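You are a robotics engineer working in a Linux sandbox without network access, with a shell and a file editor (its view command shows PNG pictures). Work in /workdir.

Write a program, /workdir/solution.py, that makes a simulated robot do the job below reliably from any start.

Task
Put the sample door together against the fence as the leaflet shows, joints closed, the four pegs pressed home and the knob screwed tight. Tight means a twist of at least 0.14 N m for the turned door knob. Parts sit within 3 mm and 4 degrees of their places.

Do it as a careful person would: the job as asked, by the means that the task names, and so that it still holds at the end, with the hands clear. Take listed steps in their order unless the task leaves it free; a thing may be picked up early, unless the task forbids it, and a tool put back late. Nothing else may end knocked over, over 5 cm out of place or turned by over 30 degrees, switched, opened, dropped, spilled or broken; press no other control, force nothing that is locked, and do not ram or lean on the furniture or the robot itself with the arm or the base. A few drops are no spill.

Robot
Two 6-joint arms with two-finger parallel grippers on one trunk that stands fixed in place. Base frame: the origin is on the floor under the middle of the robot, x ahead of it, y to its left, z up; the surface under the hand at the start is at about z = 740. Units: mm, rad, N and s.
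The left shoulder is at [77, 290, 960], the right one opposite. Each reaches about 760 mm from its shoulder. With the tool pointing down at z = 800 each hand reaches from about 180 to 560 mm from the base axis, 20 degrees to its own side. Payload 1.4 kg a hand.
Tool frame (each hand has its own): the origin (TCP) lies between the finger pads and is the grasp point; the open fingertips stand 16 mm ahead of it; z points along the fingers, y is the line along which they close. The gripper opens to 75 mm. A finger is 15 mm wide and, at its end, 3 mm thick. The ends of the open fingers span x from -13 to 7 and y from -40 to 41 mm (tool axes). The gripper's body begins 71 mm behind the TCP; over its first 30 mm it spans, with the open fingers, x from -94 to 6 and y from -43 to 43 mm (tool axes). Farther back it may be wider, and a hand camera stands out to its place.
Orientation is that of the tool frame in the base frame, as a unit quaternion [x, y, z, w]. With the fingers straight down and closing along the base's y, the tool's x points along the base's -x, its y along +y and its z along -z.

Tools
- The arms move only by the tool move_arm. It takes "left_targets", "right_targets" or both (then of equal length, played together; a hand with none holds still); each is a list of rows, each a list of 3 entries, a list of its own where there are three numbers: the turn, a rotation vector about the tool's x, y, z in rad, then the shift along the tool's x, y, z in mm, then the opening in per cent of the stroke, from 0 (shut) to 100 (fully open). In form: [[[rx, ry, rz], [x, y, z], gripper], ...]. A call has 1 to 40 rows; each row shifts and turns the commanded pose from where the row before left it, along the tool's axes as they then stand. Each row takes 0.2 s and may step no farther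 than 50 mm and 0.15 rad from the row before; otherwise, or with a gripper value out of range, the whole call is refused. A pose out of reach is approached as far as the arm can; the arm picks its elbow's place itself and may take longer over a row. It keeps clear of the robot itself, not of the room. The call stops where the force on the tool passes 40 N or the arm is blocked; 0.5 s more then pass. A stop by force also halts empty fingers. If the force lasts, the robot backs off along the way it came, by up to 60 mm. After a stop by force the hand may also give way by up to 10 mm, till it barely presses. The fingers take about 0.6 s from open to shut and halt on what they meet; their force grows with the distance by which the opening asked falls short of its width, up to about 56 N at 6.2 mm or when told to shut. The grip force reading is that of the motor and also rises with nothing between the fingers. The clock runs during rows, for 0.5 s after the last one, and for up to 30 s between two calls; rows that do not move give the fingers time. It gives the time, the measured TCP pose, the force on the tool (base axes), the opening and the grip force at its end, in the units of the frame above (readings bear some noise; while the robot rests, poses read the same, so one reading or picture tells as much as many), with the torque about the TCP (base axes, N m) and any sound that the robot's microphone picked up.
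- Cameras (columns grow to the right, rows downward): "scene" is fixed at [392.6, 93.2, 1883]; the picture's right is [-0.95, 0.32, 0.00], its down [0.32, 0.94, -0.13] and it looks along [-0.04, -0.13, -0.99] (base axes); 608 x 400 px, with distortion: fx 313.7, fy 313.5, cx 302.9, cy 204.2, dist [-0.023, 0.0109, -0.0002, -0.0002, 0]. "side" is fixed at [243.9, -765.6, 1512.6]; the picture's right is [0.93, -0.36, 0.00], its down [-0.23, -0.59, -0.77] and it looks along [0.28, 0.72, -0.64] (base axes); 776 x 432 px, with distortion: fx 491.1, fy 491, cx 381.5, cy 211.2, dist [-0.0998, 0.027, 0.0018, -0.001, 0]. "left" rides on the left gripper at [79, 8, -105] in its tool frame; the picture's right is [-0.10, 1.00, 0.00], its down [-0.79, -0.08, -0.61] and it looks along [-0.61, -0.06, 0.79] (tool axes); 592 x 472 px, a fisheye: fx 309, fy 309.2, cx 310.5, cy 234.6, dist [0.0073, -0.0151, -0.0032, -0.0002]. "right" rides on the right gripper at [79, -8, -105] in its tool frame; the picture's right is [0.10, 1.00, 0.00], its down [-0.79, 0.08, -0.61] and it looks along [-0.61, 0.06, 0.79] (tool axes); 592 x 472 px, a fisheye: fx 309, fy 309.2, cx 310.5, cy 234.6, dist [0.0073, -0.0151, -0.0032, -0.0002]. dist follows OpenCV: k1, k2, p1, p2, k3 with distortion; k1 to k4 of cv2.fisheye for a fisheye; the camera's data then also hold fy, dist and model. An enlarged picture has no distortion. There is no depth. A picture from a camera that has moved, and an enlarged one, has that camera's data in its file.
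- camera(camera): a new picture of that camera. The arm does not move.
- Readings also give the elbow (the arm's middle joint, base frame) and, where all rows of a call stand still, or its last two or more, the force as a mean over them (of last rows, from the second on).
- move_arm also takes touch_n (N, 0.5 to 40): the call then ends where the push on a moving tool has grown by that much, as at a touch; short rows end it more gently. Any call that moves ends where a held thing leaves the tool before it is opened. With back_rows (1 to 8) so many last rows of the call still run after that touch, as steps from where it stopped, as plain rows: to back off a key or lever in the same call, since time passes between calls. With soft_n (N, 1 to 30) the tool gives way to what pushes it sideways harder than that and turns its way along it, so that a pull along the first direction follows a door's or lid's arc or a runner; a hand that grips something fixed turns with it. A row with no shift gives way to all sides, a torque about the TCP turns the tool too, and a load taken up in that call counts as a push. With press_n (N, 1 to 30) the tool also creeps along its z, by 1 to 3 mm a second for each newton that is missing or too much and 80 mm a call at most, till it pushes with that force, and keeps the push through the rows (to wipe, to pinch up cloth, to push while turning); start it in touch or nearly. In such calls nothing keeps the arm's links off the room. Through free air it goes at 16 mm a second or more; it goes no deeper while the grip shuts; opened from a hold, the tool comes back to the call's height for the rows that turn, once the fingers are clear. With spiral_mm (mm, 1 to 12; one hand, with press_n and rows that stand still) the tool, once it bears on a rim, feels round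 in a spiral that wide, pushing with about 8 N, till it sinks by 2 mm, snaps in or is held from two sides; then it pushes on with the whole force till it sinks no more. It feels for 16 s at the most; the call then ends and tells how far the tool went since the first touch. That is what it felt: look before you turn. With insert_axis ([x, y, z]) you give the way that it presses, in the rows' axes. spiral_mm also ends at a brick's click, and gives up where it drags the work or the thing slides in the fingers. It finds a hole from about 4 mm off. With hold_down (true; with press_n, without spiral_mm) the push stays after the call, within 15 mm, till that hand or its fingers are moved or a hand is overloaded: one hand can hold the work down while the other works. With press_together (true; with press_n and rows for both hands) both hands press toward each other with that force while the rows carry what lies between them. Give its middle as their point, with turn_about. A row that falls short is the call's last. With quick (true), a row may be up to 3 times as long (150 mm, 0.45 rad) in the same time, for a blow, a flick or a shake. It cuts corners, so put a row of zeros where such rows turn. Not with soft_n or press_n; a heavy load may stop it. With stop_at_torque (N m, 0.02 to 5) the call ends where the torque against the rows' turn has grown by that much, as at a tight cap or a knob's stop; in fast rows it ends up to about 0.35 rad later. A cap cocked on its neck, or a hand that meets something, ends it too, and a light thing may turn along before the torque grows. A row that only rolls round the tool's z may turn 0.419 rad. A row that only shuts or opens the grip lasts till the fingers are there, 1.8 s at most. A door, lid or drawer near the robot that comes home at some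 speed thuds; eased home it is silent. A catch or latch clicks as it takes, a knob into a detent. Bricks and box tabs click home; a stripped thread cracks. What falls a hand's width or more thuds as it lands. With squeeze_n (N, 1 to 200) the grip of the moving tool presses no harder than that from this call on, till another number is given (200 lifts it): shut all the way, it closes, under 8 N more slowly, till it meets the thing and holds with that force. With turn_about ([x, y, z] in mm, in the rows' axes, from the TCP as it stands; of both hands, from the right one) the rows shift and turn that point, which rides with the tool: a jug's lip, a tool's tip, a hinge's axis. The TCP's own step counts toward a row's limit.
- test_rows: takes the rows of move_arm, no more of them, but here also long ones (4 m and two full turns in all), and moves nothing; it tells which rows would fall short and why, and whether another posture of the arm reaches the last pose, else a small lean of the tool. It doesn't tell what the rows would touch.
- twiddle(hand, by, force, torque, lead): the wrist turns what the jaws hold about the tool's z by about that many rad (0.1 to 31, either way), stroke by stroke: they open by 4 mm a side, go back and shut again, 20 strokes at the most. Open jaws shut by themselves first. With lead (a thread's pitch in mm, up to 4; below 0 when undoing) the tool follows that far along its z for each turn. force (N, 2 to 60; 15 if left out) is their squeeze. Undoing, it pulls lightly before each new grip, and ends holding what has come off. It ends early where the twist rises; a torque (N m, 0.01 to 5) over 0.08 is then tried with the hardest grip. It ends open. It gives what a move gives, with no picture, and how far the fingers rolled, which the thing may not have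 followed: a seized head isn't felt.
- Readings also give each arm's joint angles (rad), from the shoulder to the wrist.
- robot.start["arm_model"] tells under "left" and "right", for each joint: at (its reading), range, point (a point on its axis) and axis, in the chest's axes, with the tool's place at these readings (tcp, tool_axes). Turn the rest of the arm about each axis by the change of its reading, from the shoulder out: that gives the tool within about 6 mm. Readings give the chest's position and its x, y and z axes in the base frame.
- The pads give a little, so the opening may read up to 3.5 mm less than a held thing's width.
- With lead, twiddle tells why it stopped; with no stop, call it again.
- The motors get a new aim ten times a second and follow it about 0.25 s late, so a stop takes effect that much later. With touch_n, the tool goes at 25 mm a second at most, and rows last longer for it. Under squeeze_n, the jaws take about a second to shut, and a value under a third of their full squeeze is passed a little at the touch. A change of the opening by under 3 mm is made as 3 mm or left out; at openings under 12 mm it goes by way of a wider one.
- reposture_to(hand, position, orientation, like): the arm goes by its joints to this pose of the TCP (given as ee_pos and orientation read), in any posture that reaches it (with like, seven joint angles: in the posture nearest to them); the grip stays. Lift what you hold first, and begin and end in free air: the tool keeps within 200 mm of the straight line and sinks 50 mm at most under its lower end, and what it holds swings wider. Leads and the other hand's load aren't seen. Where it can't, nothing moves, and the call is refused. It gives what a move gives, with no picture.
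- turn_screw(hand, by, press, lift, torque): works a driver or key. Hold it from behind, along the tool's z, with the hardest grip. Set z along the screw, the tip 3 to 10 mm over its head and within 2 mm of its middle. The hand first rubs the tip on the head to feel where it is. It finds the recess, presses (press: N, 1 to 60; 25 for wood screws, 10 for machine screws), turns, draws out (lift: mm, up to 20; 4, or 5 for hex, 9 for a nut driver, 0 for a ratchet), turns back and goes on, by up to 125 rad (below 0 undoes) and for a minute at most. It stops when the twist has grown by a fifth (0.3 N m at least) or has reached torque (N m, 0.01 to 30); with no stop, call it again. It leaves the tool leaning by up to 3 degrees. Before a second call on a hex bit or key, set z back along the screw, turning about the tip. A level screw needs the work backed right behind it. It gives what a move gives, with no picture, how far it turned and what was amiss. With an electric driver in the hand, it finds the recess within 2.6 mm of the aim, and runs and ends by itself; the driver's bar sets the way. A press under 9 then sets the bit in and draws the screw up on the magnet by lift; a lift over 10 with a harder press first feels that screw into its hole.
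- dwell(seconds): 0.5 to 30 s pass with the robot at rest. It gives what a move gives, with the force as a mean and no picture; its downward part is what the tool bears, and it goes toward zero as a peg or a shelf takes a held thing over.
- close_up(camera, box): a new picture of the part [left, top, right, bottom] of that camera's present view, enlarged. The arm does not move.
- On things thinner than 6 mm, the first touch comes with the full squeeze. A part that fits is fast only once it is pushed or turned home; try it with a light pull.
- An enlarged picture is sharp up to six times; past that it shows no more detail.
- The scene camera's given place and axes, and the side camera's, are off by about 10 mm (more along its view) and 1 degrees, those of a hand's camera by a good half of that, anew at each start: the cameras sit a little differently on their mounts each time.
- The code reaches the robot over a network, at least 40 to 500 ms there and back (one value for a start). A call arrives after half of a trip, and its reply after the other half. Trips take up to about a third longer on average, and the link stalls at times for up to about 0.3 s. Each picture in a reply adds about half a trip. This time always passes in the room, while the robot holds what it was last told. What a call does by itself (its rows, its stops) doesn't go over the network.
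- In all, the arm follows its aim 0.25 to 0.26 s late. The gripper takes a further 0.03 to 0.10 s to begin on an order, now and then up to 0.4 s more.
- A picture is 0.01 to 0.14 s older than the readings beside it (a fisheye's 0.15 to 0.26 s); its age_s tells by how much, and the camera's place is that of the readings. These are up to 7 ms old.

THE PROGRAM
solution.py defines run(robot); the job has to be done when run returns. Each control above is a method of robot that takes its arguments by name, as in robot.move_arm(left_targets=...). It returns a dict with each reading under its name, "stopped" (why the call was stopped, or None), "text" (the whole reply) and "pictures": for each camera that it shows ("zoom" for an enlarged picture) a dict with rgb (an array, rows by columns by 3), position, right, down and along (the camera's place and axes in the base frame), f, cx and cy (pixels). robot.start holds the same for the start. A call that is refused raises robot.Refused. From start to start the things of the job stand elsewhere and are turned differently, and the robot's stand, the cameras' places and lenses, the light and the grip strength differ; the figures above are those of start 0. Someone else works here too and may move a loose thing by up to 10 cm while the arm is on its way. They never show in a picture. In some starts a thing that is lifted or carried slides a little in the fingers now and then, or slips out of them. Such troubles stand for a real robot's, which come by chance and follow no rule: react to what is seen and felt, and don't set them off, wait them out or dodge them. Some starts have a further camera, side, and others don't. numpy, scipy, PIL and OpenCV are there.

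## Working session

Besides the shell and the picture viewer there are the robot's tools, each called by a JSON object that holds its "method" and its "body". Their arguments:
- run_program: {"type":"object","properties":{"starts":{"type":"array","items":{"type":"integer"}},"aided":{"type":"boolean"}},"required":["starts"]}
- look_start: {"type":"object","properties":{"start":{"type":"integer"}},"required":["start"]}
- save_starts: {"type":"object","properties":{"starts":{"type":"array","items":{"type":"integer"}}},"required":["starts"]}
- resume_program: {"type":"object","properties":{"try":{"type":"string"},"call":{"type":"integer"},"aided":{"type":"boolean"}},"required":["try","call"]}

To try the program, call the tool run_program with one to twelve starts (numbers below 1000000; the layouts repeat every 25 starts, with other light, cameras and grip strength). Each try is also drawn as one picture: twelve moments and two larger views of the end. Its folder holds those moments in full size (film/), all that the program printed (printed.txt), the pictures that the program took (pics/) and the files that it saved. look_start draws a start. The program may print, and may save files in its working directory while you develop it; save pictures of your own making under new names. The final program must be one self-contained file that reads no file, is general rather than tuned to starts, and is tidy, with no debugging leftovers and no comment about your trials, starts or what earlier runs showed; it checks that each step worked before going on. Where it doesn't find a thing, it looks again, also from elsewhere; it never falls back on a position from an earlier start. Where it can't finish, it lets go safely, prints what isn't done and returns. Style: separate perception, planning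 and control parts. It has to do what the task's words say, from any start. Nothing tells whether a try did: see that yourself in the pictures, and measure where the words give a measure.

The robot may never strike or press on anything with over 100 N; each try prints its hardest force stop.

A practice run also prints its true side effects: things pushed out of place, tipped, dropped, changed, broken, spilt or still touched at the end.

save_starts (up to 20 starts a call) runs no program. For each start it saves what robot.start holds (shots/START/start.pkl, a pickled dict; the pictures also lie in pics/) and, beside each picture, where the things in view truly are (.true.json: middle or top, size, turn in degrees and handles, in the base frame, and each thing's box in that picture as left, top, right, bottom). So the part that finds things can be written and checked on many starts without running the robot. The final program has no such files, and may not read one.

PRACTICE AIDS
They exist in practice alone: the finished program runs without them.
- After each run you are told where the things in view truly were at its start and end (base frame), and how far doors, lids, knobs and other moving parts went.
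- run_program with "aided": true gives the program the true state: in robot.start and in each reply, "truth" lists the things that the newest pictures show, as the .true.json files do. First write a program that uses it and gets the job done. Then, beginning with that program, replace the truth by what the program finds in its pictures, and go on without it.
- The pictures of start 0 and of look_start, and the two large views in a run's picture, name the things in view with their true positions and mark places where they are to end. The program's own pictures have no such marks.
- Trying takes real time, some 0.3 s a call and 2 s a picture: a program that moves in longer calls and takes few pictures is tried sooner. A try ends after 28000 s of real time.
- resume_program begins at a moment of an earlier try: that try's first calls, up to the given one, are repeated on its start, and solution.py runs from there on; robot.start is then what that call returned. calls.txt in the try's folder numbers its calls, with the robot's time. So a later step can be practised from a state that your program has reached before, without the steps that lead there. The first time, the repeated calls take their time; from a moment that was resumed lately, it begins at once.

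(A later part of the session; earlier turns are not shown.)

```bash
cd /workdir; grep -n -E "feed|CHECK|TROUB|Error" runs/020_start9/log.txt; grep -o "n[0-9] dr[^ ]*" runs/020_start9/log.txt | tr '\n' ' '; awk '/CHECKPOINT rails/{f=1} f' runs/020_start9/log.txt | cut -c1-230 | head -45
```

```text
31:[39] feed True
83:[138] feed False
93:[154] feed False
106:[187] feed False
109:[190] CHECKPOINT rails
143:[279] CHECKPOINT board75
176:[352] CHECKPOINT board39
206:[416] CHECKPOINT board3
248:[531] CHECKPOINT board-33
264:[582] settle TROUBLE the right hand is held back by [-2. -1. -6.] mm
n3 dr0.5/0.1 n1 dr0.5/0.0 n1 dr0.3/0.2 n1 dr0.2/0.2 n1 dr0.4/0.2 n1 dr0.4/0.1 n3 dr0.4/0.1 n1 dr0.5/0.1 n1 dr0.2/0.2 n1 dr0.5/0.1 n1 dr0.6/0.1 n1 dr0.5/0.1 n1 dr0.6/0.1 n6 dr0.8/0.1 n3 dr0.5/0.1 n6 dr0.7/0.1 n1 dr0.3/0.0 n6 dr0.6/0.2 n1 dr0.4/0.1 n6 dr1.0/0.2 n6 dr1.0/0.1 n3 dr0.6/0.1 n3 dr0.5/0.2 n1 dr0.3/0.1 n1 dr0.5/0.1 n1 dr0.6/0.2 n6 dr0.7/0.1 n1 dr0.5/0.1 n1 dr0.3/0.2 n1 dr0.3/0.2 n3 dr0.6/0.1 n1 dr0.5/0.2 n6 dr1.0/0.1 n6 dr0.9/0.1 n6 dr0.9/0.1 n6 dr0.8/0.2 n6 dr1.0/0.1 n6 dr0.7/0.1 n6 dr1.1/0.2 n6 dr1.1/0.1 n6 dr0.7/0.1 n1 dr0.5/0.2 n6 dr1.0/0.2 n6 dr0.8/0.2 n6 dr1.0/0.1 n6 dr0.8/0.2 n3 dr0.6/0.1 n6 dr0.8/0.2 n6 dr0.6/0.1 n5 dr0.6/0.1 n1 dr0.6/0.2 n6 dr1.2/0.1 n6 dr1.2/0.1 n6 dr0.9/0.1 n6 dr1.0/0.2 n6 dr0.8/0.1 n6 dr0.9/0.1 n1 dr0.5/0.0 n1 dr0.4/0.1 n1 dr0.5/0.1 n6 dr0.6/0.2 n6 dr0.8/0.1 n6 dr0.9/0.1 n6 dr0.6/0.2 n6 dr1.0/0.2 n6 dr0.8/0.2 n6 dr1.0/0.2 n6 dr0.8/0.1 n6 dr1.0/0.2 n3 dr0.4/0.1 n1 dr0.3/0.3 n6 dr1.0/0.1 n6 dr0.9/0.1 n3 dr0.6/0.1 n1 dr0.5/0.1 n5 dr0.5/0.1 n6 dr0.7/0.1 [190] CHECKPOINT rails
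[191] swing l (-111.8 307.5 69.9 -89.9 10.0) err (-5.5 -0.9 1.7 0.1 1.2 -0.2)
[197] look #33 l (-105.6 308.6 68.7 -89.7 10.6) sh 0.59/2066 d(0.8 -0.4 0.5 -0.5 0.1 0.0) n6 dr1.0/0.1 | board (-114.2 305.2 0.0 0.0 0.0) 0.60/448 T(1.7 -0.2 -0.0 0.0 0.0)
[199] line (-111.7 306.8 41.9 -90.0 10.0) err (-3.7 -2.3 -1.4 -0.1 1.0 -0.4) F(0.2 0.1 1.2) f=0.0
[205] look #34 l (-108.5 309.4 42.8 -89.6 9.9) sh 0.63/1540 d(-0.6 0.6 -0.3 0.0 0.1 0.0) n6 dr0.9/0.1 | board (-114.1 305.2 0.0 -0.0 0.0) 0.64/458 T(1.6 -0.2 -0.0 0.0 0.0)
[206] line (-111.6 306.7 19.9 -90.0 10.0) err (-0.2 -1.2 -0.1 -0.1 0.4 -0.2) F(0.0 0.7 1.1) f=0.0
[208] pick board opening 40.2 force 59.8
[209] line (-111.3 307.5 69.9 -89.8 9.9) err (-3.4 0.0 1.5 0.1 0.6 0.0) F(-0.4 -1.4 -2.6) f=0.0
[210] swing l (-100.5 2.4 69.7 -90.0 9.9) err (-0.4 0.6 2.9 0.1 0.4 -0.0)
[216] look #35 l (-100.0 2.4 67.3 -90.0 9.8) sh 0.74/669 d(0.4 0.5 -0.2 0.1 -0.0 -0.0) n6 dr0.9/0.1 | board (-102.6 -0.5 47.6 -0.2 0.2) 0.58/387 T(1.1 -0.5 -0.6 0.0 0.0)
[217] line (-100.4 2.9 42.8 -89.8 9.6) err (2.4 -1.9 3.4 -0.3 -0.4 0.1) F(0.1 1.0 -0.3) f=0.0
[223] look #36 l (-102.9 5.1 39.0 -90.0 9.3) sh 0.69/440 d(0.2 0.1 0.3 -0.0 -0.0 -0.0) n6 dr0.8/0.2 | board (-105.7 2.4 19.2 -0.2 0.7) 0.60/389 T(1.1 -0.3 -1.1 0.0 1.0)
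[229] settle 6x left (1.5 -1.5 1.9 -0.1 -0.4 0.2)
[235] look #37 l (-102.0 4.3 40.5 -90.1 9.6) sh 0.65/447 d(-0.4 0.2 -0.7 0.1 0.1 -0.0) n6 dr1.0/0.1 | board (-104.7 1.5 20.7 -0.2 0.5) 0.60/389 T(1.1 -0.5 -0.7 0.0 0.0)
[238] settle 3x left (0.9 -0.7 0.1 0.1 -0.2 0.3)
[244] look #38 l (-100.9 3.1 43.9 -90.1 9.9) sh 0.67/467 d(0.2 -0.3 0.6 -0.1 -0.1 -0.0) n6 dr0.7/0.1 | board (-103.5 0.1 24.2 -0.3 0.3) 0.57/387 T(1.0 -0.1 -1.2 0.0 0.0)
[245] line (-100.4 2.9 21.7 -89.8 9.6) err (-0.1 0.1 0.3 -0.2 -0.1 0.0) F(1.0 0.6 0.5) f=0.0
[251] look #39 l (-100.4 3.2 20.9 -89.8 9.3) sh 0.67/298 d(-0.0 0.4 -0.2 0.1 0.0 0.0) n6 dr1.1/0.2 | board (-103.0 0.4 1.1 0.1 0.2) 0.59/385 T(0.5 -0.3 -1.1 0.0 0.0)
[252] line (-100.4 2.9 19.2 -89.8 9.5) err (-0.5 0.6 -2.1 0.1 -0.0 0.1) F(3.8 -3.4 -0.3) f=0.0
[254] line (-99.8 2.1 66.9 -89.9 9.7) err (-3.5 2.5 -4.1 0.6 0.8 0.1) F(-0.2 0.1 -1.6) f=0.0
[260] look #40 l (-96.3 -1.1 71.7 -90.1 10.5) sh 0.68/1276 d(-0.1 -0.6 0.2 -0.1 -0.1 -0.1) n6 dr1.1/0.1 | board (-102.7 -0.7 0.0 0.0 0.0) 0.59/438 T(1.2 -0.3 -0.0 0.0 0.0)
[261] swing l (-337.2 535.6 229.3 59.1 2.2) err (-0.5 -1.4 -3.6 -0.4 0.0 0.4)
[262] swing r (-141.7 -0.8 71.4 0.0 40.0) err (-0.8 1.3 -1.0 -0.0 -0.5 0.3)
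[268] look #41 r (-141.0 -2.3 72.6 -0.2 39.3) sh 0.66/3531 d(-0.5 -0.7 -0.0 -0.1 0.2 0.1) n6 dr0.7/0.1 | board (-102.7 -0.1 0.0 0.0 0.0) 0.68/485 T(1.2 -0.9 -0.0 0.0 0.0)
[270] line (-141.7 -0.1 21.4 0.0 40.0) err (-1.2 0.4 0.3 -0.1 0.0 0.2) F(0.6 -0.2 1.8) f=0.0
[271] line (-104.9 -0.1 21.4 0.0 40.0) err (-1.2 -4.4 -1.9 -0.3 0.9 0.0) F(-2.8 -1.9 0.3) f=0.0
[272] line (-68.2 -0.1 21.4 0.0 40.0) err (-5.5 -4.3 -6.4 -0.7 1.5 0.2) F(-3.1 -1.4 2.6) f=-0.3
[273] line (-31.5 -0.0 21.4 0.0 40.0) err (-7.1 -4.3 -7.8 -1.1 1.8 -0.1) F(-4.1 -2.8 1.5) f=-0.6
[274] line (5.3 -0.0 21.4 0.0 40.0) err (-8.9 -4.2 -9.4 -0.9 2.1 0.2) F(-4.6 -2.4 3.0) f=-0.6
[275] line (42.0 0.0 21.4 -0.0 40.0) err (-3.5 -3.7 -10.8 -0.4 1.2 0.1) F(-6.2 -2.9 3.4) f=0.3
[276] line (42.0 0.0 21.4 -0.0 40.0) err (-4.3 -2.8 -10.7 -0.5 1.4 0.2) F(-6.2 2.1 8.4) f=2.7
[277] line (40.8 3.0 24.4 -0.2 40.0) err (-4.7 -0.9 -7.7 -0.5 1.1 -0.1) F(-4.5 -3.4 3.5) f=0.0
[278] line (45.5 3.9 66.3 -0.1 41.1) err (0.1 0.9 3.3 0.3 -0.3 -0.1) F(-0.6 -0.1 -1.5) f=0.0
[279] look #42 r (45.8 3.4 63.3 0.1 40.9) sh 0.72/1466 d(0.4 0.4 0.3 0.0 -0.2 0.1) n1 dr0.5/0.2 | board (74.6 0.0 -0.0 0.1 0.0) 0.66/533 T(0.9 -0.0 0.0 0.0 0.0)
[279] CHECKPOINT board75
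[280] swing r (-331.6 -477.8 230.5 -57.3 5.3) err (1.4 -0.1 2.0 -0.4 0.1 0.3)
[281] swing l (-37.9 307.3 69.9 -89.9 10.0) err (-1.9 -2.9 -3.1 -0.1 0.5 -0.7)
[287] look #43 l (-34.4 309.8 72.8 -89.3 10.1) sh 0.63/1732 d(0.6 -0.1 -0.1 -0.2 -0.1 -0.0) n6 dr1.0/0.2 | board (-40.3 305.6 0.0 0.0 0.0) 0.59/449 T(1.8 -0.6 -0.0 0.0 0.0)
[289] line (-37.8 307.1 41.9 -90.0 10.0) err (1.4 -0.1 0.2 -0.0 -0.2 -0.0) F(0.6 -0.1 -0.3) f=0.0
[295] look #44 l (-39.7 306.5 41.2 -90.0 10.0) sh 0.68/1356 d(-0.5 -0.5 -0.1 -0.0 0.1 -0.0) n6 dr0.8/0.2 | board (-40.2 305.6 0.0 0.0 0.0) 0.70/445 T(1.7 -0.6 -0.0 0.0 0.0)
[296] line (-37.7 307.2 19.9 -90.0 10.0) err (0.4 -0.1 -0.0 -0.1 -0.1 0.1) F(0.3 -0.1 1.9) f=0.0
[298] pick board opening 40.2 force 59.7
[299] line (-37.4 307.3 69.4 -90.3 9.9) err (-0.2 0.9 1.7 0.1 -0.0 0.0) F(-0.3 0.3 -2.9) f=0.0
[300] swing l (-100.5 1.6 69.4 -90.0 9.9) err (1.2 1.8 1.2 0.3 -0.1 0.6)
[306] look #45 l (-101.8 0.2 67.8 -90.6 10.0) sh 0.77/840 d(0.2 0.2 -0.5 0.1 -0.1 -0.1) n6 dr1.0/0.1 | board (-104.6 -0.7 48.2 -0.3 0.2) 0.54/387 T(1.0 -0.3 -0.2 0.0 0.0)
```

```bash
cd /workdir; ls; wc -l src/* dev/*; cat solution.py
```

```text
dev
pics
runs
shots
showtruth.py
showtruth2.py
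solution.py
src
start0
truth.txt
     12 src/00_head.py
     84 src/10_geometry.py
    201 src/20_models.py
    374 src/30_vision.py
    164 src/35_search.py
    150 src/38_bench.py
    142 src/40_planning.py
    374 src/50_arm.py
    186 src/60_skills.py
      0 dev/__pycache__
     41 dev/bundle.py
    168 dev/core0.py
     10 dev/devlog.py
      4 dev/ed.py
     62 dev/explib.py
     44 dev/finger.py
     53 dev/finger2.py
     76 dev/harness.py
     30 dev/kin.py
     36 dev/lib.py
      8 dev/mont.py
     17 dev/ortho.py
     19 dev/plot.py
     15 dev/t1.py
     16 dev/t2.py
     17 dev/t3.py
     35 dev/t4.py
     23 dev/t5.py
     22 dev/t6.py
     21 dev/t7.py
     19 dev/t_hand.py
     31 dev/t_search.py
   2454 total
import sys; sys.path.insert(0,'/workdir/dev')
from harness import *
def main(robot):
    w=Worker(robot); w.survey(); b=w.bench
    for place in (flat(21,-111),flat(21,111,math.pi)):
        rail=max([r for r in b.of_kind('rail') if abs(r.pose[1,3])>150],key=lambda r:r.pose[1,3])
        start=shifted(place,x=-33)
        arm=w.take(rail,[start,place]); w.hover(arm,start)
        for k in range(3):
            ok=w.feed(arm,place); log('feed',ok)
            if ok: break
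        w.let_go(arm)
    checkpoint(w,'rails')
    for x in(75,39,3,-33):
        board=min([r for r in b.of_kind('board') if abs(r.pose[1,3])>150],key=lambda r:r.pose[0,3])
        arm=w.take(board,[flat(-103,0)]); board=arm.held; w.put(arm,flat(-103,0))
        w.shove(board,flat(x,0),force=3); checkpoint(w,f'board{x}')
    arm=w.take(b.of_kind('tongued stile')[0],[flat(-101,0)]); st=arm.held; w.put(arm,flat(-101,0)); checkpoint(w,'stile0')
    w.shove(st,flat(-70,0),force=4); checkpoint(w,'stile')
def run(robot): guarded(main,robot)wc: dev/__pycache__: Is a directory
```

```bash
cd /workdir; cat src/00_head.py src/10_geometry.py src/20_models.py
```

```text
"""Puts the sample door together against the fence of its kit board."""
import functools
import itertools
import math

import cv2
import numpy as np
from scipy.linalg import block_diag
from scipy.spatial import ConvexHull, cKDTree
from scipy.spatial.transform import Rotation
from scipy.special import ndtr

# ----------------------------------------------------------------------------
# Geometry (mm, rad; a pose is a 4 x 4 matrix)
# ----------------------------------------------------------------------------

def rotation(vector):
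    return Rotation.from_rotvec(np.array(vector, float)).as_matrix()


def rotation_vector(matrix):
    return Rotation.from_matrix(matrix).as_rotvec()


def pose(place=(0, 0, 0), turn=None):
    out = np.eye(4)
    out[:3, 3] = place
    if turn is not None:
        out[:3, :3] = turn
    return out


def flat(x, y, yaw=0.0, z=0.0):
    """A level pose."""
    return pose((x, y, z), rotation((0, 0, yaw)))


def inverse(p):
    return pose(-p[:3, :3].T @ p[:3, 3], p[:3, :3].T)


def carry(p, points):
    return np.asarray(points, float) @ p[:3, :3].T + p[:3, 3]


def nudge(p, step):
    """Shift a pose and turn it about its own origin, both along the outer axes."""
    return pose(p[:3, 3] + step[:3], rotation(step[3:]) @ p[:3, :3])


def shifted(p, x=0.0, y=0.0, z=0.0):
    return pose(p[:3, 3] + (x, y, z), p[:3, :3])


def gap(a, b):
    """The step that nudges pose a to pose b."""
    return np.r_[b[:3, 3] - a[:3, 3], rotation_vector(b[:3, :3] @ a[:3, :3].T)]


def blend(a, b, share):
    return nudge(a, share * gap(a, b))


def twice(turn):
    """Applies a turn to both halves of a step."""
    return np.kron(np.eye(2), turn)


def yaw_of(p):
    return math.atan2(p[1, 0] - p[0, 1], p[0, 0] + p[1, 1])


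def heading(tool):
    """The yaw of a hand that points about down: 0 with the fingers closing along y."""
    return math.atan2(-tool[0, 1], tool[1, 1])


def lean_of(p):
    return math.acos(np.clip(p[2, 2], -1, 1))


def wrap(angle):
    return (angle + math.pi) % (2 * math.pi) - math.pi


def unit(v):
    v = np.asarray(v, float)
    return v / np.maximum(np.linalg.norm(v, axis=-1, keepdims=True), 1e-12)


def spread(shift, turn_deg, lift=None, lean_deg=None):
    """Standard deviations of a pose: sideways, upward, leaning and about the vertical."""
    lift = shift if lift is None else lift
    lean = math.radians(turn_deg if lean_deg is None else lean_deg)
    return np.array([shift, shift, lift, lean, lean, math.radians(turn_deg)])


# ----------------------------------------------------------------------------
# Perception: what the things look like
#
# Places are given in the kit's frame: the origin lies in the middle of the kit
# board's top, x points at the fence, y to the left and z up.
# ----------------------------------------------------------------------------

PINE, CEDAR, WALNUT, FELT, BLACK, STEEL, UNKNOWN, TABLE, DESK_MAT = range(9)

KIT_HALF = np.array([147.5, 430.0])
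KIT_HEIGHT = 17.0
TABLE_HEIGHT = 740.0
FENCE_X = 131.0
HOLDER_Y = -375.0
HOLDER_XS = (5.0, 43.0, 81.0, 119.0)
THICKNESS = 18.0
HOLE_INSET = 6.0
HOLE_Y = 110.0
PEG_LENGTH = 35.0
STUD_TOP = 29.0
KNOB_HEIGHT = 28.0


class Solid:
    """A convex piece of one material."""

    def __init__(self, corners, material):
        self.corners = np.array(corners, float)
        self.material = material
        hull = ConvexHull(self.corners)
        _, first, face = np.unique(hull.equations.round(4) + 0.0, axis=0,
                                   return_index=True, return_inverse=True)
        face = face.ravel()
        self.planes = hull.equations[first]
        self.edges = sorted({tuple(sorted(set(hull.simplices[a]) & set(hull.simplices[b])))
                             for a, neighbours in enumerate(hull.neighbors)
                             for b in neighbours if face[a] != face[b]})


class Shape:
    """Convex pieces and round marks (x, y, z, radius), with points along all their edges."""

    def __init__(self, solids, marks=(), step=2.5):
        self.solids = solids
        points, tangents = [], []
        for solid in solids:
            for a, b in solid.edges:
                run = solid.corners[b] - solid.corners[a]
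                length = np.linalg.norm(run)
                count = max(1, int(length / step)) if length > 1 else 0
                points += [solid.corners[a] + run * (k + 0.5) / count for k in range(count)]
                tangents += [run / length] * count
        plain = len(points)
        for x, y, z, radius in marks:
            for angle in np.arange(12) * math.pi / 6:
                points.append((x + radius * math.cos(angle), y + radius * math.sin(angle), z))
                tangents.append((-math.sin(angle), math.cos(angle), 0))
        self.points = np.array(points)
        self.tangents = np.array(tangents)
        self.marked = np.arange(len(points)) >= plain
        self.corners = np.vstack([solid.corners for solid in solids])
        self.low = self.corners.min(axis=0)
        self.high = self.corners.max(axis=0)
        self.middle = (self.low + self.high) / 2


def box(xs, ys, zs):
    return list(itertools.product(xs, ys, zs))


def both(value):
    return (-value, value)


def mirrored(corners, x=1, y=1):
    return np.array(corners, float) * (x, y, 1)


def turned(profile, sides=20):
    """Corners of a round piece, from its (radius, height) profile."""
    angles = np.arange(sides) * 2 * math.pi / sides
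    grow = 2 / (1 + math.cos(math.pi / sides))
    return [(grow * r * math.cos(a), grow * r * math.sin(a), z) for r, z in profile for a in angles]


def kit_shape():
    x, y = KIT_HALF
    solids = [Solid(box(both(x), both(y), (-16, -0.05)), PINE),
              Solid(box(both(x - 0.4), both(y - 0.4), (-1, 0)), FELT),
              Solid(box((FENCE_X, 145), both(146), (0, 14)), PINE),
              Solid(box((-10, 134), (HOLDER_Y - 15, HOLDER_Y + 15), (0, 14)), PINE)]
    solids += [Solid(box((102, FENCE_X), (131 * side, 146 * side), (0, 14)), PINE) for side in both(1)]
    screws = [(a, b * side, 14, 3) for side in both(1) for a, b in ((138.5, 90), (108, 138.5), (126, 138.5))]
    return Shape(solids, screws, step=4)


def stile_shape(tongued):
    """Long along y. The mortises open toward +x in the tongued stile, toward -x in the grooved one."""
    slot = (5.4, 12.6)
    pieces = [box(both(19), both(130), (0, slot[0])), box(both(19), both(130), (slot[1], THICKNESS)),
              box(both(19), (122.4, 130), slot), box(both(19), (-130, -122.4), slot),
              box((-19, -9), both(122.4), slot), box((-9, 19 if tongued else 12), both(97.6), slot)]
    facing = 1 if tongued else -1
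    solids = [Solid(mirrored(piece, x=facing), PINE) for piece in pieces]
    if tongued:
        solids.append(Solid(box((19, 22.5), both(91), (6, 12)) + box((24,), both(91), (7.5, 10.5)), PINE))
        solids.append(Solid(turned([(2, THICKNESS), (2, STUD_TOP - 0.6), (1.4, STUD_TOP)], 12), STEEL))
    return Shape(solids, [(facing * HOLE_INSET, y, THICKNESS, 4.25) for y in both(HOLE_Y)])


def rail_shape():
    """Long along x, with the groove toward +y."""
    tenon = box((72, 96), (-11, 13), (6, 12)) + box((99,), (-9, 11), (7.5, 10.5))
    pieces = [box(both(72), both(19), (0, 5.2)), box(both(72), both(19), (12.8, THICKNESS)),
              box(both(72), (-19, 13), (5.2, 12.8)), tenon, mirrored(tenon, x=-1)]
    return Shape([Solid(piece, PINE) for piece in pieces], [(x, 1, 12, 4.7) for x in both(85)])


def board_shape():
    """Long along y, with the tongue toward +x."""
    def face(inner, shoulder, outer):
        return (box(both(18), both(90.5), (inner, shoulder)) + box(both(16.8), both(91.7), (inner, shoulder))
                + box(both(16.5), both(91.7), (outer,)))
    tongue = box((-12, 21.5), both(96.6), (6, 12)) + box((23,), both(95.1), (7.5, 10.5))
    return Shape([Solid(piece, CEDAR) for piece in (face(12.6, 16.5, THICKNESS), face(5.4, 1.5, 0), tongue)])


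@functools.lru_cache(maxsize=None)
def finger_shape(opening):
    """Both fingers, in the tool's frame."""
    tip = box((-6.1, 6.5), (-0.6, 1.9), (16,))
    kink = box((-29.5, 7.1), (0.2, 6.3), (-11.4,))
    root = box((-67.5, 7.2), (3.2, 23), (-52,))
    return Shape([Solid(mirrored(np.add(piece, (0, opening / 2, 0)), y=side), BLACK)
                  for piece in (tip + kink, kink + root) for side in both(1)], step=1.5)


SHAPES = {
    "kit": kit_shape(),
    "grooved stile": stile_shape(False),
    "tongued stile": stile_shape(True),
    "rail": rail_shape(),
    "board": board_shape(),
    "peg": Shape([Solid(turned([(3.4, 0), (4, 0.6), (4, PEG_LENGTH - 0.6), (3.4, PEG_LENGTH)], 16), WALNUT)]),
    "knob": Shape([Solid(turned([(11, 0), (11, 12.5)]), WALNUT),
                   Solid(turned([(11, 12.5), (15.5, 16), (15.5, 25), (12, KNOB_HEIGHT)]), WALNUT)]),
    "palm": Shape([Solid(box((-110, 14), both(70), (-110, -54)), BLACK)], step=500),
}


class Body:
    """A shape at a pose, and how far that pose may be off (in its own axes)."""

    def __init__(self, kind, place, doubt=None, shape=None):
        self.kind = kind
        self.shape = shape or SHAPES[kind]
        self.pose = place
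        self.doubt = doubt

    @property
    def middle(self):
        return carry(self.pose, self.shape.middle)

    @property
    def covariance(self):
        axes = twice(self.pose[:3, :3])
        return axes * self.doubt ** 2 @ axes.T


def cast(bodies, origin, directions):
    """What rays meet first: distance, index of the body, material and the surface's normal."""
    count = len(directions)
    reach = np.full(count, 1e5)
    owner = np.full(count, -1)
    material = np.full(count, UNKNOWN)
    normal = np.tile((0.0, 0.0, 1.0), (count, 1))
    for index, body in enumerate(bodies):
        start = carry(inverse(body.pose), origin)
        local = directions @ body.pose[:3, :3]
        local[local == 0] = 1e-9
        low, high = (body.shape.low - start) / local, (body.shape.high - start) / local
        near = np.flatnonzero(np.minimum(low, high).max(axis=1) < np.maximum(low, high).min(axis=1))
        for solid in body.shape.solids if len(near) else ():
            slope = local[near] @ solid.planes[:, :3].T
            slope[slope == 0] = 1e-9
            distance = -(solid.planes[:, :3] @ start + solid.planes[:, 3]) / slope
            entries = np.where(slope < 0, distance, -np.inf)
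            entry = entries.max(axis=1)
            hit = (entry > 0) & (entry < np.where(slope > 0, distance, np.inf).min(axis=1)) & (entry < reach[near])
            rays = near[hit]
            reach[rays], owner[rays], material[rays] = entry[hit], index, solid.material
            normal[rays] = solid.planes[entries[hit].argmax(axis=1), :3] @ body.pose[:3, :3].T
    return reach, owner, material, normal


def depth_in(body, points):
    """How deep points lie in a body; below 0, at least how far outside."""
    local = carry(inverse(body.pose), points)
    return np.max([-(local @ solid.planes[:, :3].T + solid.planes[:, 3]).max(axis=-1)
                   for solid in body.shape.solids], axis=0)
```

```bash
cd /workdir; cat src/30_vision.py
```

```text
# ----------------------------------------------------------------------------
# Perception: fitting the shapes to a picture
# ----------------------------------------------------------------------------

# Brightness, red over blue and red over green (logarithms, against the felt),
# each with its spread, for lit and for shaded faces.
TONES = {
    PINE: (((0.55, 0.3, 0.16), (0.22, 0.06, 0.03)), ((-0.1, 0.42, 0.2), (0.35, 0.1, 0.05))),
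    CEDAR: (((0.1, 0.75, 0.47), (0.25, 0.13, 0.08)), ((-0.6, 0.8, 0.5), (0.35, 0.16, 0.09))),
    WALNUT: (((-0.15, 0.4, 0.3), (0.2, 0.09, 0.045)), ((-0.85, 0.53, 0.34), (0.35, 0.13, 0.07))),
    FELT: (((0, 0, 0), (0.25, 0.06, 0.04)), ((-0.4, 0.04, 0.02), (0.3, 0.08, 0.045))),
    BLACK: (((-0.65, 0.11, 0.11), (0.25, 0.08, 0.05)), ((-1.1, 0.2, 0.16), (0.3, 0.16, 0.09))),
    STEEL: (((0.2, 0.05, 0.08), (1.0, 1.0, 1.0)),),
    UNKNOWN: (((0.2, 0.2, 0.15), (0.7, 0.3, 0.18)),),
    TABLE: (((0.45, 0.44, 0.245), (0.25, 0.07, 0.035)),),
    DESK_MAT: (((-0.25, 0.0, -0.12), (0.25, 0.07, 0.045)),),
}
LIT_TONES = np.array([TONES[material][0][0] for material in sorted(TONES)])
TO_TONE = np.array([[1 / 3, 1 / 3, 1 / 3], [1, 0, -1], [1, -1, 0]], np.float32)
WHITE = math.log(255 + 6)
FISHEYE_RADIUS = 312
EDGE_NOISE = 1.5


def sample(image, pixels):
    """Interpolated values of an image at an array of (column, row) places."""
    places = pixels.reshape(-1, 2).astype(np.float32)
    padded = np.vstack([places, np.zeros((-len(places) % 1024 + 1024, 2), np.float32)]).reshape(-1, 1024, 2)
    values = cv2.remap(image, padded, None, cv2.INTER_LINEAR, borderMode=cv2.BORDER_REPLICATE)
    return values.reshape(-1, *image.shape[2:])[:len(places)].reshape(*pixels.shape[:-1], *image.shape[2:])


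def stated_pose(picture):
    axes = np.stack([picture["right"], picture["down"], picture["along"]], axis=1)
    return pose(picture["position"], Rotation.from_matrix(axes).as_matrix())


class View:
    """A picture with its lens, the camera's pose and that pose's covariance.

    Riders are bodies that move with the camera, such as the fingers and what they hold.
    """

    def __init__(self, picture, place, covariance, riders=()):
        self.rgb = np.asarray(picture["rgb"])[..., :3].astype(np.float32)
        self.size = np.array(self.rgb.shape[1::-1])
        self.focus = np.array([picture["f"], picture.get("fy", picture["f"])])
        self.centre = np.array([picture["cx"], picture["cy"]])
        self.distortion = picture.get("dist")
        self.fisheye = picture.get("model") == "fisheye"
        self.pose = place
        self.covariance = covariance
        self.riders = list(riders)
        self.smooth = cv2.GaussianBlur(self.rgb, (0, 0), 0.6)
        self.tone = np.log(self.smooth + 6) @ TO_TONE.T
        self.felt = None
        self.belief = {}

    def move(self, place):
        change = place @ inverse(self.pose)
        for rider in self.riders:
            rider.pose = change @ rider.pose
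        self.pose = place
        return change

    def pixels(self, points):
        local = carry(inverse(self.pose), points)
        across, ahead, k = local[..., :2], local[..., 2:], self.distortion
        if self.fisheye:
            radius = np.maximum(np.linalg.norm(across, axis=-1, keepdims=True), 1e-9)
            angle = np.arctan2(radius, ahead)
            bent = angle * np.polyval([*k[::-1], 1], np.minimum(angle, 1.3) ** 2)
            return across * bent / radius * self.focus + self.centre
        plane = np.clip(across / np.maximum(ahead, 1e-3), -1.5, 1.5)
        if k is not None:
            x, y = plane[..., 0], plane[..., 1]
            square = x * x + y * y
            scale = 1 + square * (k[0] + square * (k[1] + square * k[4]))
            plane = np.stack([x * scale + 2 * k[2] * x * y + k[3] * (square + 2 * x * x),
                              y * scale + k[2] * (square + 2 * y * y) + 2 * k[3] * x * y], axis=-1)
        return plane * self.focus + self.centre

    def shows(self, pixels, margin=4):
        inside = np.all((pixels > margin) & (pixels < self.size - 1 - margin), axis=-1)
        if self.fisheye:
            inside &= np.linalg.norm(pixels - self.centre, axis=-1) < FISHEYE_RADIUS - margin
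        return inside

    def rays(self, pixels):
        """Directions through about these pixels."""
        plane = (pixels - self.centre) / self.focus
        radius = np.linalg.norm(plane, axis=-1, keepdims=True)
        ahead = radius / np.tan(np.maximum(radius, 1e-6)) if self.fisheye else np.ones_like(radius)
        return unit(np.concatenate([plane, ahead], axis=-1)) @ self.pose[:3, :3].T

    def slopes(self, points):
        """How the pixels of points change as these move along x, y and z."""
        here = self.pixels(points)
        return np.stack([(self.pixels(points + 0.01 * axis) - here) / 0.01 for axis in np.eye(3)], axis=-1)

    def grid(self, bodies, low, high, count):
        """What a grid of rays in a box of pixels meets: points, index of the body, material."""
        low, high = np.maximum(low, 0), np.minimum(high, self.size)
        stride = max(1.0, math.sqrt(np.prod(np.maximum(high - low, 1)) / count))
        columns, rows = np.meshgrid(np.arange(low[0], high[0], stride), np.arange(low[1], high[1], stride))
        pixels = np.stack([columns.ravel(), rows.ravel()], axis=-1)
        rays = self.rays(pixels[self.shows(pixels)])
        reach, owner, material, _ = cast(bodies, self.pose[:3, 3], rays)
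        return self.pose[:3, 3] + rays * reach[:, None], owner, material

    def exposed(self, kinds):
        """A material's tones, and what becomes of the lit one where the picture is too bright for it."""
        mean, width = np.array(kinds[0])
        bright = np.linalg.solve(TO_TONE, self.felt + mean + (0.12, 0, 0))
        if bright.max() <= WHITE:
            return kinds
        glaring = TO_TONE @ np.minimum(bright, WHITE) - self.felt
        return (*kinds, (glaring, width + 0.25 * np.abs(glaring - mean)))

    def balance(self, bodies, fallback=None):
        """Take the felt's colour from where it should show, and judge each pixel's material by it."""
        points, _, material = self.grid(bodies, np.zeros(2), self.size, 3000)
        self.felt = fallback
        if (material == FELT).sum() > 150 or (fallback is None and (material == FELT).any()):
            tones = sample(self.tone, self.pixels(points[material == FELT]))
            cool = tones[tones[:, 2] <= np.median(tones[:, 2]) + 0.04]
            self.felt = np.median(cool, axis=0)
        if self.felt is None:
            self.felt = np.median(self.tone.reshape(-1, 3), axis=0)
        tone = cv2.GaussianBlur(self.tone, (0, 0), 0.8) - np.float32(self.felt)
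        likelihood = dict.fromkeys(TONES, 0)
        for material, kinds in TONES.items():
            for mean, width in self.exposed(kinds):
                misfit = np.square((tone - np.float32(mean)) / np.float32(width)) @ np.full(3, -0.5, np.float32)
                likelihood[material] += np.exp(misfit) / np.float32(np.prod(width))
        total = sum(likelihood.values()) + 1e-6
        self.belief = {material: value / total for material, value in likelihood.items()}


def motion(points, pivot):
    """How points move as a pose about the pivot is nudged: one 3 x 6 matrix each."""
    turning = np.stack([np.cross(axis, points - pivot) for axis in np.eye(3)], axis=-1)
    return np.concatenate([np.broadcast_to(np.eye(3), turning.shape), turning], axis=-1)


def best_step(view, points, maps, layer, pivot, covariance, sign):
    """The likeliest nudge that lays points on high values of their maps (cross-entropy search)."""
    random = np.random.default_rng(0)
    prior = np.linalg.inv(covariance)
    step, cloud = np.zeros(6), covariance
    for size in (900, 400, 300, 200, 200, 150, 150):
        change = nudge(pose(pivot), step) @ pose(-pivot)
        moved = carry(change if sign > 0 else inverse(change), points)
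        slopes = sign * view.slopes(moved) @ motion(moved, pivot + step[:3])
        trials = random.multivariate_normal(np.zeros(6), cloud, size)
        offsets = (trials @ slopes.reshape(-1, 6).T).reshape(size, -1, 2)
        blur = float(np.clip(0.25 * offsets.std(axis=0).mean(), 0.6, 8))
        pixels = view.pixels(moved) + offsets
        score = np.zeros(size)
        for index in np.unique(layer):
            chosen = pixels[:, layer == index]
            values = sample(cv2.GaussianBlur(maps[index], (0, 0), blur), chosen)
            score += np.where(view.shows(chosen, 0), values, 0.5).sum(axis=1)
        steps = step + trials
        score = score / len(points) - 0.002 * np.einsum("ni,ij,nj->n", steps, prior, steps)
        elite = steps[np.argsort(-score)[:max(15, size // 20)]]
        step, cloud = elite.mean(axis=0), 1.3 * np.cov(elite.T) + 0.1 * cloud
    return step


def thinned(groups, count):
    """Indices of about count points from each of several boolean selections."""
    random = np.random.default_rng(0)
    return np.concatenate([random.permutation(np.flatnonzero(group))[:count] for group in groups])


def place_camera(view, bodies):
    """Move the camera roughly to where the colours of the picture match the bodies."""
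    points, owner, material = view.grid(bodies, np.zeros(2), view.size, 9000)
    fixed = np.isin(owner, [index for index, body in enumerate(bodies) if body not in view.riders])
    wood = fixed & (material < FELT)
    chosen = thinned([wood, fixed & (material == FELT)], 600)
    if wood.sum() > 20:
        hidden = view.belief[BLACK] * 0.5
        maps = {kind: view.belief[kind] + hidden for kind in range(BLACK)}
        step = best_step(view, points[chosen], maps, material[chosen], view.pose[:3, 3], view.covariance, -1)
        view.move(nudge(view.pose, step))


def surroundings(view, bodies, body, border, count=2500):
    """Points on a body and round its outline as the view has them, and which are which."""
    outline = view.pixels(carry(body.pose, body.shape.points))
    points, owner, material = view.grid(bodies, outline.min(axis=0) - border, outline.max(axis=0) + border, count)
    own = body.shape.solids[0].material
    index = bodies.index(body)
    if not len(points):
        return points, np.zeros(0, bool), np.zeros(0, bool)
    rim, nearest = cKDTree(outline).query(view.pixels(points))
    hiding = [i for i, other in enumerate(bodies) if other.kind in ("fingers", "palm")]
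    around = (owner != index) & (material != own) & (rim < border) & ~np.isin(owner, hiding)
    eye = view.pose[:3, 3]
    depth = np.linalg.norm(carry(body.pose, body.shape.points[nearest]) - eye, axis=1)
    points = np.where(around[:, None], eye + unit(points - eye) * depth[:, None], points)
    return points, (owner == index) & (material == own), around


def pixel_doubt(view, points, pivot, covariance):
    slopes = view.slopes(points) @ motion(points, pivot)
    return float(np.sqrt(np.median(np.einsum("nik,kl,nil->n", slopes, covariance, slopes))))


def place_body(view, bodies, body):
    """Move a doubtful body roughly to where the picture shows its colour."""
    covariance = body.covariance
    corners = carry(body.pose, body.shape.points)
    corners = corners[view.shows(view.pixels(corners))]
    doubt = pixel_doubt(view, corners, body.pose[:3, 3], covariance) if len(corners) > 10 else 0
    if doubt < 2:
        return
    points, inside, around = surroundings(view, bodies, body, float(np.clip(1.5 * doubt, 6, 25)))
    if inside.sum() > 20:
        chosen = thinned([inside, around], 350)
        belief = view.belief[body.shape.solids[0].material]
        step = best_step(view, points[chosen], [1 - belief, belief], inside[chosen].astype(int),
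                         body.pose[:3, 3], covariance, 1)
        body.pose = nudge(body.pose, step)


def standing_out(view, bodies, body):
    """By how much more a body's colour shows on it than round it, from 0 to 1; None if it is out of sight."""
    points, inside, around = surroundings(view, bodies, body, 7, 1500)
    if inside.sum() < 12:
        return None
    belief = sample(view.belief[body.shape.solids[0].material], view.pixels(points))
    return float(max(0.0, belief[inside].mean() - belief[around].sum() / max(around.sum(), 1)))


def expected_tone(bodies, eye, rays):
    """The tone, distance and material that rays should meet."""
    reach, owner, material, normal = cast(bodies, eye, rays)
    light = 0.5 + 0.5 * np.clip(normal[:, 2], 0, 1)
    for index in np.unique(owner[material <= CEDAR]):
        chosen = np.flatnonzero(owner == index)
        spots = eye + rays[chosen] * reach[chosen, None] + 0.4 * normal[chosen]
        covered = depth_in(bodies[index], spots[None] + np.array([[[0, 0, 4]], [[0, 0, 8.5]]])).max(axis=0) > 0
        light[chosen[covered]] = 0.25
    tone = LIT_TONES[material]
    tone[:, 0] += np.log(light)
    return tone, reach, material


class Edges:
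    """The points of the bodies' edges that a view should show, with the step in tone across each."""

    def __init__(self, view, bodies, wanted):
        eye = view.pose[:3, 3]
        found = []
        for index, body in enumerate(bodies):
            if body in wanted:
                points = carry(body.pose, body.shape.points)
                ahead = (points - eye) @ view.pose[:3, 2] > 20
                chosen = np.flatnonzero(view.shows(view.pixels(points), 6) & ahead)
                found.append((np.full(len(chosen), index), body.shape.points[chosen], points[chosen],
                              body.shape.tangents[chosen] @ body.pose[:3, :3].T, body.shape.marked[chosen]))
        owner, local, points, tangents, marked = (np.concatenate(column) for column in zip(*found))
        sight = points - eye
        distance = np.linalg.norm(sight, axis=1)
        across = np.cross(unit(sight), tangents)
        near = cast(bodies, eye, unit(sight))[0] > distance - 1.5
        keep = near & (np.linalg.norm(across, axis=1) > 0.25)
        owner, local, sight, across, distance, marked = (
            column[keep] for column in (owner, local, sight, unit(across), distance, marked))
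        (tone_a, reach_a, kind_a), (tone_b, reach_b, kind_b) = (
            expected_tone(bodies, eye, unit(sight + side * across)) for side in (0.25, -0.25))
        self.contrast = tone_a - tone_b
        strength = np.linalg.norm(self.contrast, axis=1)
        self.unsigned = marked | ((np.maximum(kind_a, kind_b) >= STEEL) & (kind_a != BLACK) & (kind_b != BLACK))
        self.strength = np.where(self.unsigned, 0.4, strength)
        keep = (np.abs(np.minimum(reach_a, reach_b) - distance) < 1.5) & (marked | (strength > 0.12))
        keep &= (kind_a != BLACK) | (kind_b != BLACK)
        self.owner, self.local, self.across = owner[keep], local[keep], across[keep]
        self.contrast, self.unsigned, self.strength = self.contrast[keep], self.unsigned[keep], self.strength[keep]

    def points(self, bodies):
        points = np.empty_like(self.local)
        for index in np.unique(self.owner):
            points[self.owner == index] = carry(bodies[index].pose, self.local[self.owner == index])
        return points

    def match(self, view, points, radius):
        """For each point: pixels per mm across its edge, how far off the picture's edge lies, and if one is there."""
        slopes = view.slopes(points)
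        sight = points - view.pose[:3, 3]
        along = unit(np.einsum("nij,nj->ni", slopes, np.cross(self.across, sight)))
        normal = along[:, ::-1] * (-1, 1)
        normal *= np.sign(np.einsum("ni,nij,nj->n", normal, slopes, self.across))[:, None]
        steps = np.arange(-radius - 1, radius + 1.01, 0.5)
        lines = view.pixels(points)[:, None] + steps[:, None] * normal[:, None]
        tone, colour = (np.gradient(sum(sample(image, lines + side * along[:, None]) for side in (-1, 0, 1)), axis=1)
                        * 2 / 3 for image in (view.tone, view.smooth))
        steep = np.linalg.norm(colour, axis=2)
        fitting = np.where(self.unsigned[:, None], 0.7 * np.linalg.norm(tone, axis=2),
                           np.einsum("nki,ni->nk", tone, unit(self.contrast)))
        peak = (steep[:, 1:-1] >= steep[:, :-2]) & (steep[:, 1:-1] > steep[:, 2:])
        merit = np.minimum(fitting[:, 1:-1], 0.25 * self.strength[:, None]) * np.exp(-(steps[1:-1] / radius) ** 2)
        best = np.where(peak, merit, 0).argmax(axis=1) + 1
        rows = np.arange(len(best))
        before, top, after = steep[rows, best - 1], steep[rows, best], steep[rows, best + 1]
        offset = steps[best] + 0.25 * (before - after) / np.minimum(before - 2 * top + after, -1e-6)
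        there = peak[rows, best - 1] & (fitting[rows, best] > 0.015 + 0.04 * self.strength)
        return np.einsum("ni,nij->nj", normal, slopes), np.clip(offset, -radius - 1, radius + 1), there


class Fit:
    """Moves the camera and the doubtful bodies till their edges lie on the picture's.

    Afterwards it holds the camera's covariance, each moved body's doubt, and
    for each body how many edge points it has in view and the share that was met.
    """

    def __init__(self, view, bodies, wanted, priors, radii=(7, 4, 2.5, 2)):
        free = [body for body in wanted if body.doubt is not None]
        priors = dict(priors)
        information = block_diag(*(np.linalg.inv(item.covariance) for item in [view] + free))
        for turn, radius in enumerate(radii):
            if turn % 2 == 0:
                edges = Edges(view, bodies, wanted)
            points = edges.points(bodies)
            gain, offset, there = edges.match(view, points, radius)
            rows = np.zeros((len(points), len(information)))
            fixed = np.isin(edges.owner, [i for i, body in enumerate(bodies) if body not in view.riders])
            rows[fixed, :6] = -np.einsum("ni,nij->nj", gain[fixed], motion(points[fixed], view.pose[:3, 3]))
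            for slot, body in enumerate(free, 1):
                own = edges.owner == bodies.index(body)
                rows[own, 6 * slot:6 * slot + 6] = np.einsum("ni,nij->nj", gain[own], motion(points[own], body.pose[:3, 3]))
            drift = np.concatenate([gap(priors.get(item, item.pose), item.pose) for item in [view] + free])
            step = np.zeros(len(information))
            for width in np.geomspace(radius / 2, radius / 4, 6):
                weight = there * np.minimum(edges.strength / 0.6, 1) / (1 + ((offset - rows @ step) / width) ** 2) ** 2
                normal = rows.T @ (rows * weight[:, None]) / EDGE_NOISE ** 2 + information
                step = np.linalg.solve(normal, rows.T @ (weight * offset) / EDGE_NOISE ** 2 - information @ drift)
            for slot, item in enumerate([view] + free):
                priors.setdefault(item, item.pose)
                if slot:
                    item.pose = nudge(item.pose, step[6 * slot:6 * slot + 6])
            change = view.move(nudge(view.pose, step[:6]))
            priors.update({rider: change @ priors[rider] for rider in view.riders if rider in priors})
        covariance = np.linalg.inv(normal)
        met = there & (np.abs(offset - rows @ step) < 0.8)
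        self.covariance = covariance[:6, :6]
        axes = block_diag(np.eye(6), *(twice(body.pose[:3, :3]) for body in free))
        self.doubts = dict(zip(free, np.sqrt(np.diag(axes.T @ covariance @ axes)).reshape(-1, 6)[1:]))
        self.counts = {body: int((edges.owner == bodies.index(body)).sum()) for body in wanted}
        self.shares = {body: met[edges.owner == bodies.index(body)].sum() / max(self.counts[body], 1) for body in wanted}
        self.count = int(fixed.sum())
        self.share = met[fixed].sum() / max(self.count, 1)


def hand_bodies(tool, opening):
    return [Body("fingers", tool, shape=finger_shape(round(opening * 4) / 4)), Body("palm", tool)]


def fit_mount(picture, mount, covariance, opening, felt):
    """Where a hand's camera truly sits in the tool's frame, judged by the outline of the fingers."""
    view = View(picture, mount, covariance)
    bodies = hand_bodies(np.eye(4), opening)
    view.balance([], felt)
    points, inside, around = surroundings(view, bodies, bodies[0], 22, 9000)
    chosen = thinned([inside, around], 600)
    maps = [1 - view.belief[BLACK], view.belief[BLACK]]
    view.move(nudge(mount, best_step(view, points[chosen], maps, inside[chosen].astype(int),
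                                     mount[:3, 3], covariance, -1)))
    return view, Fit(view, bodies, bodies[:1], {view: mount})
```

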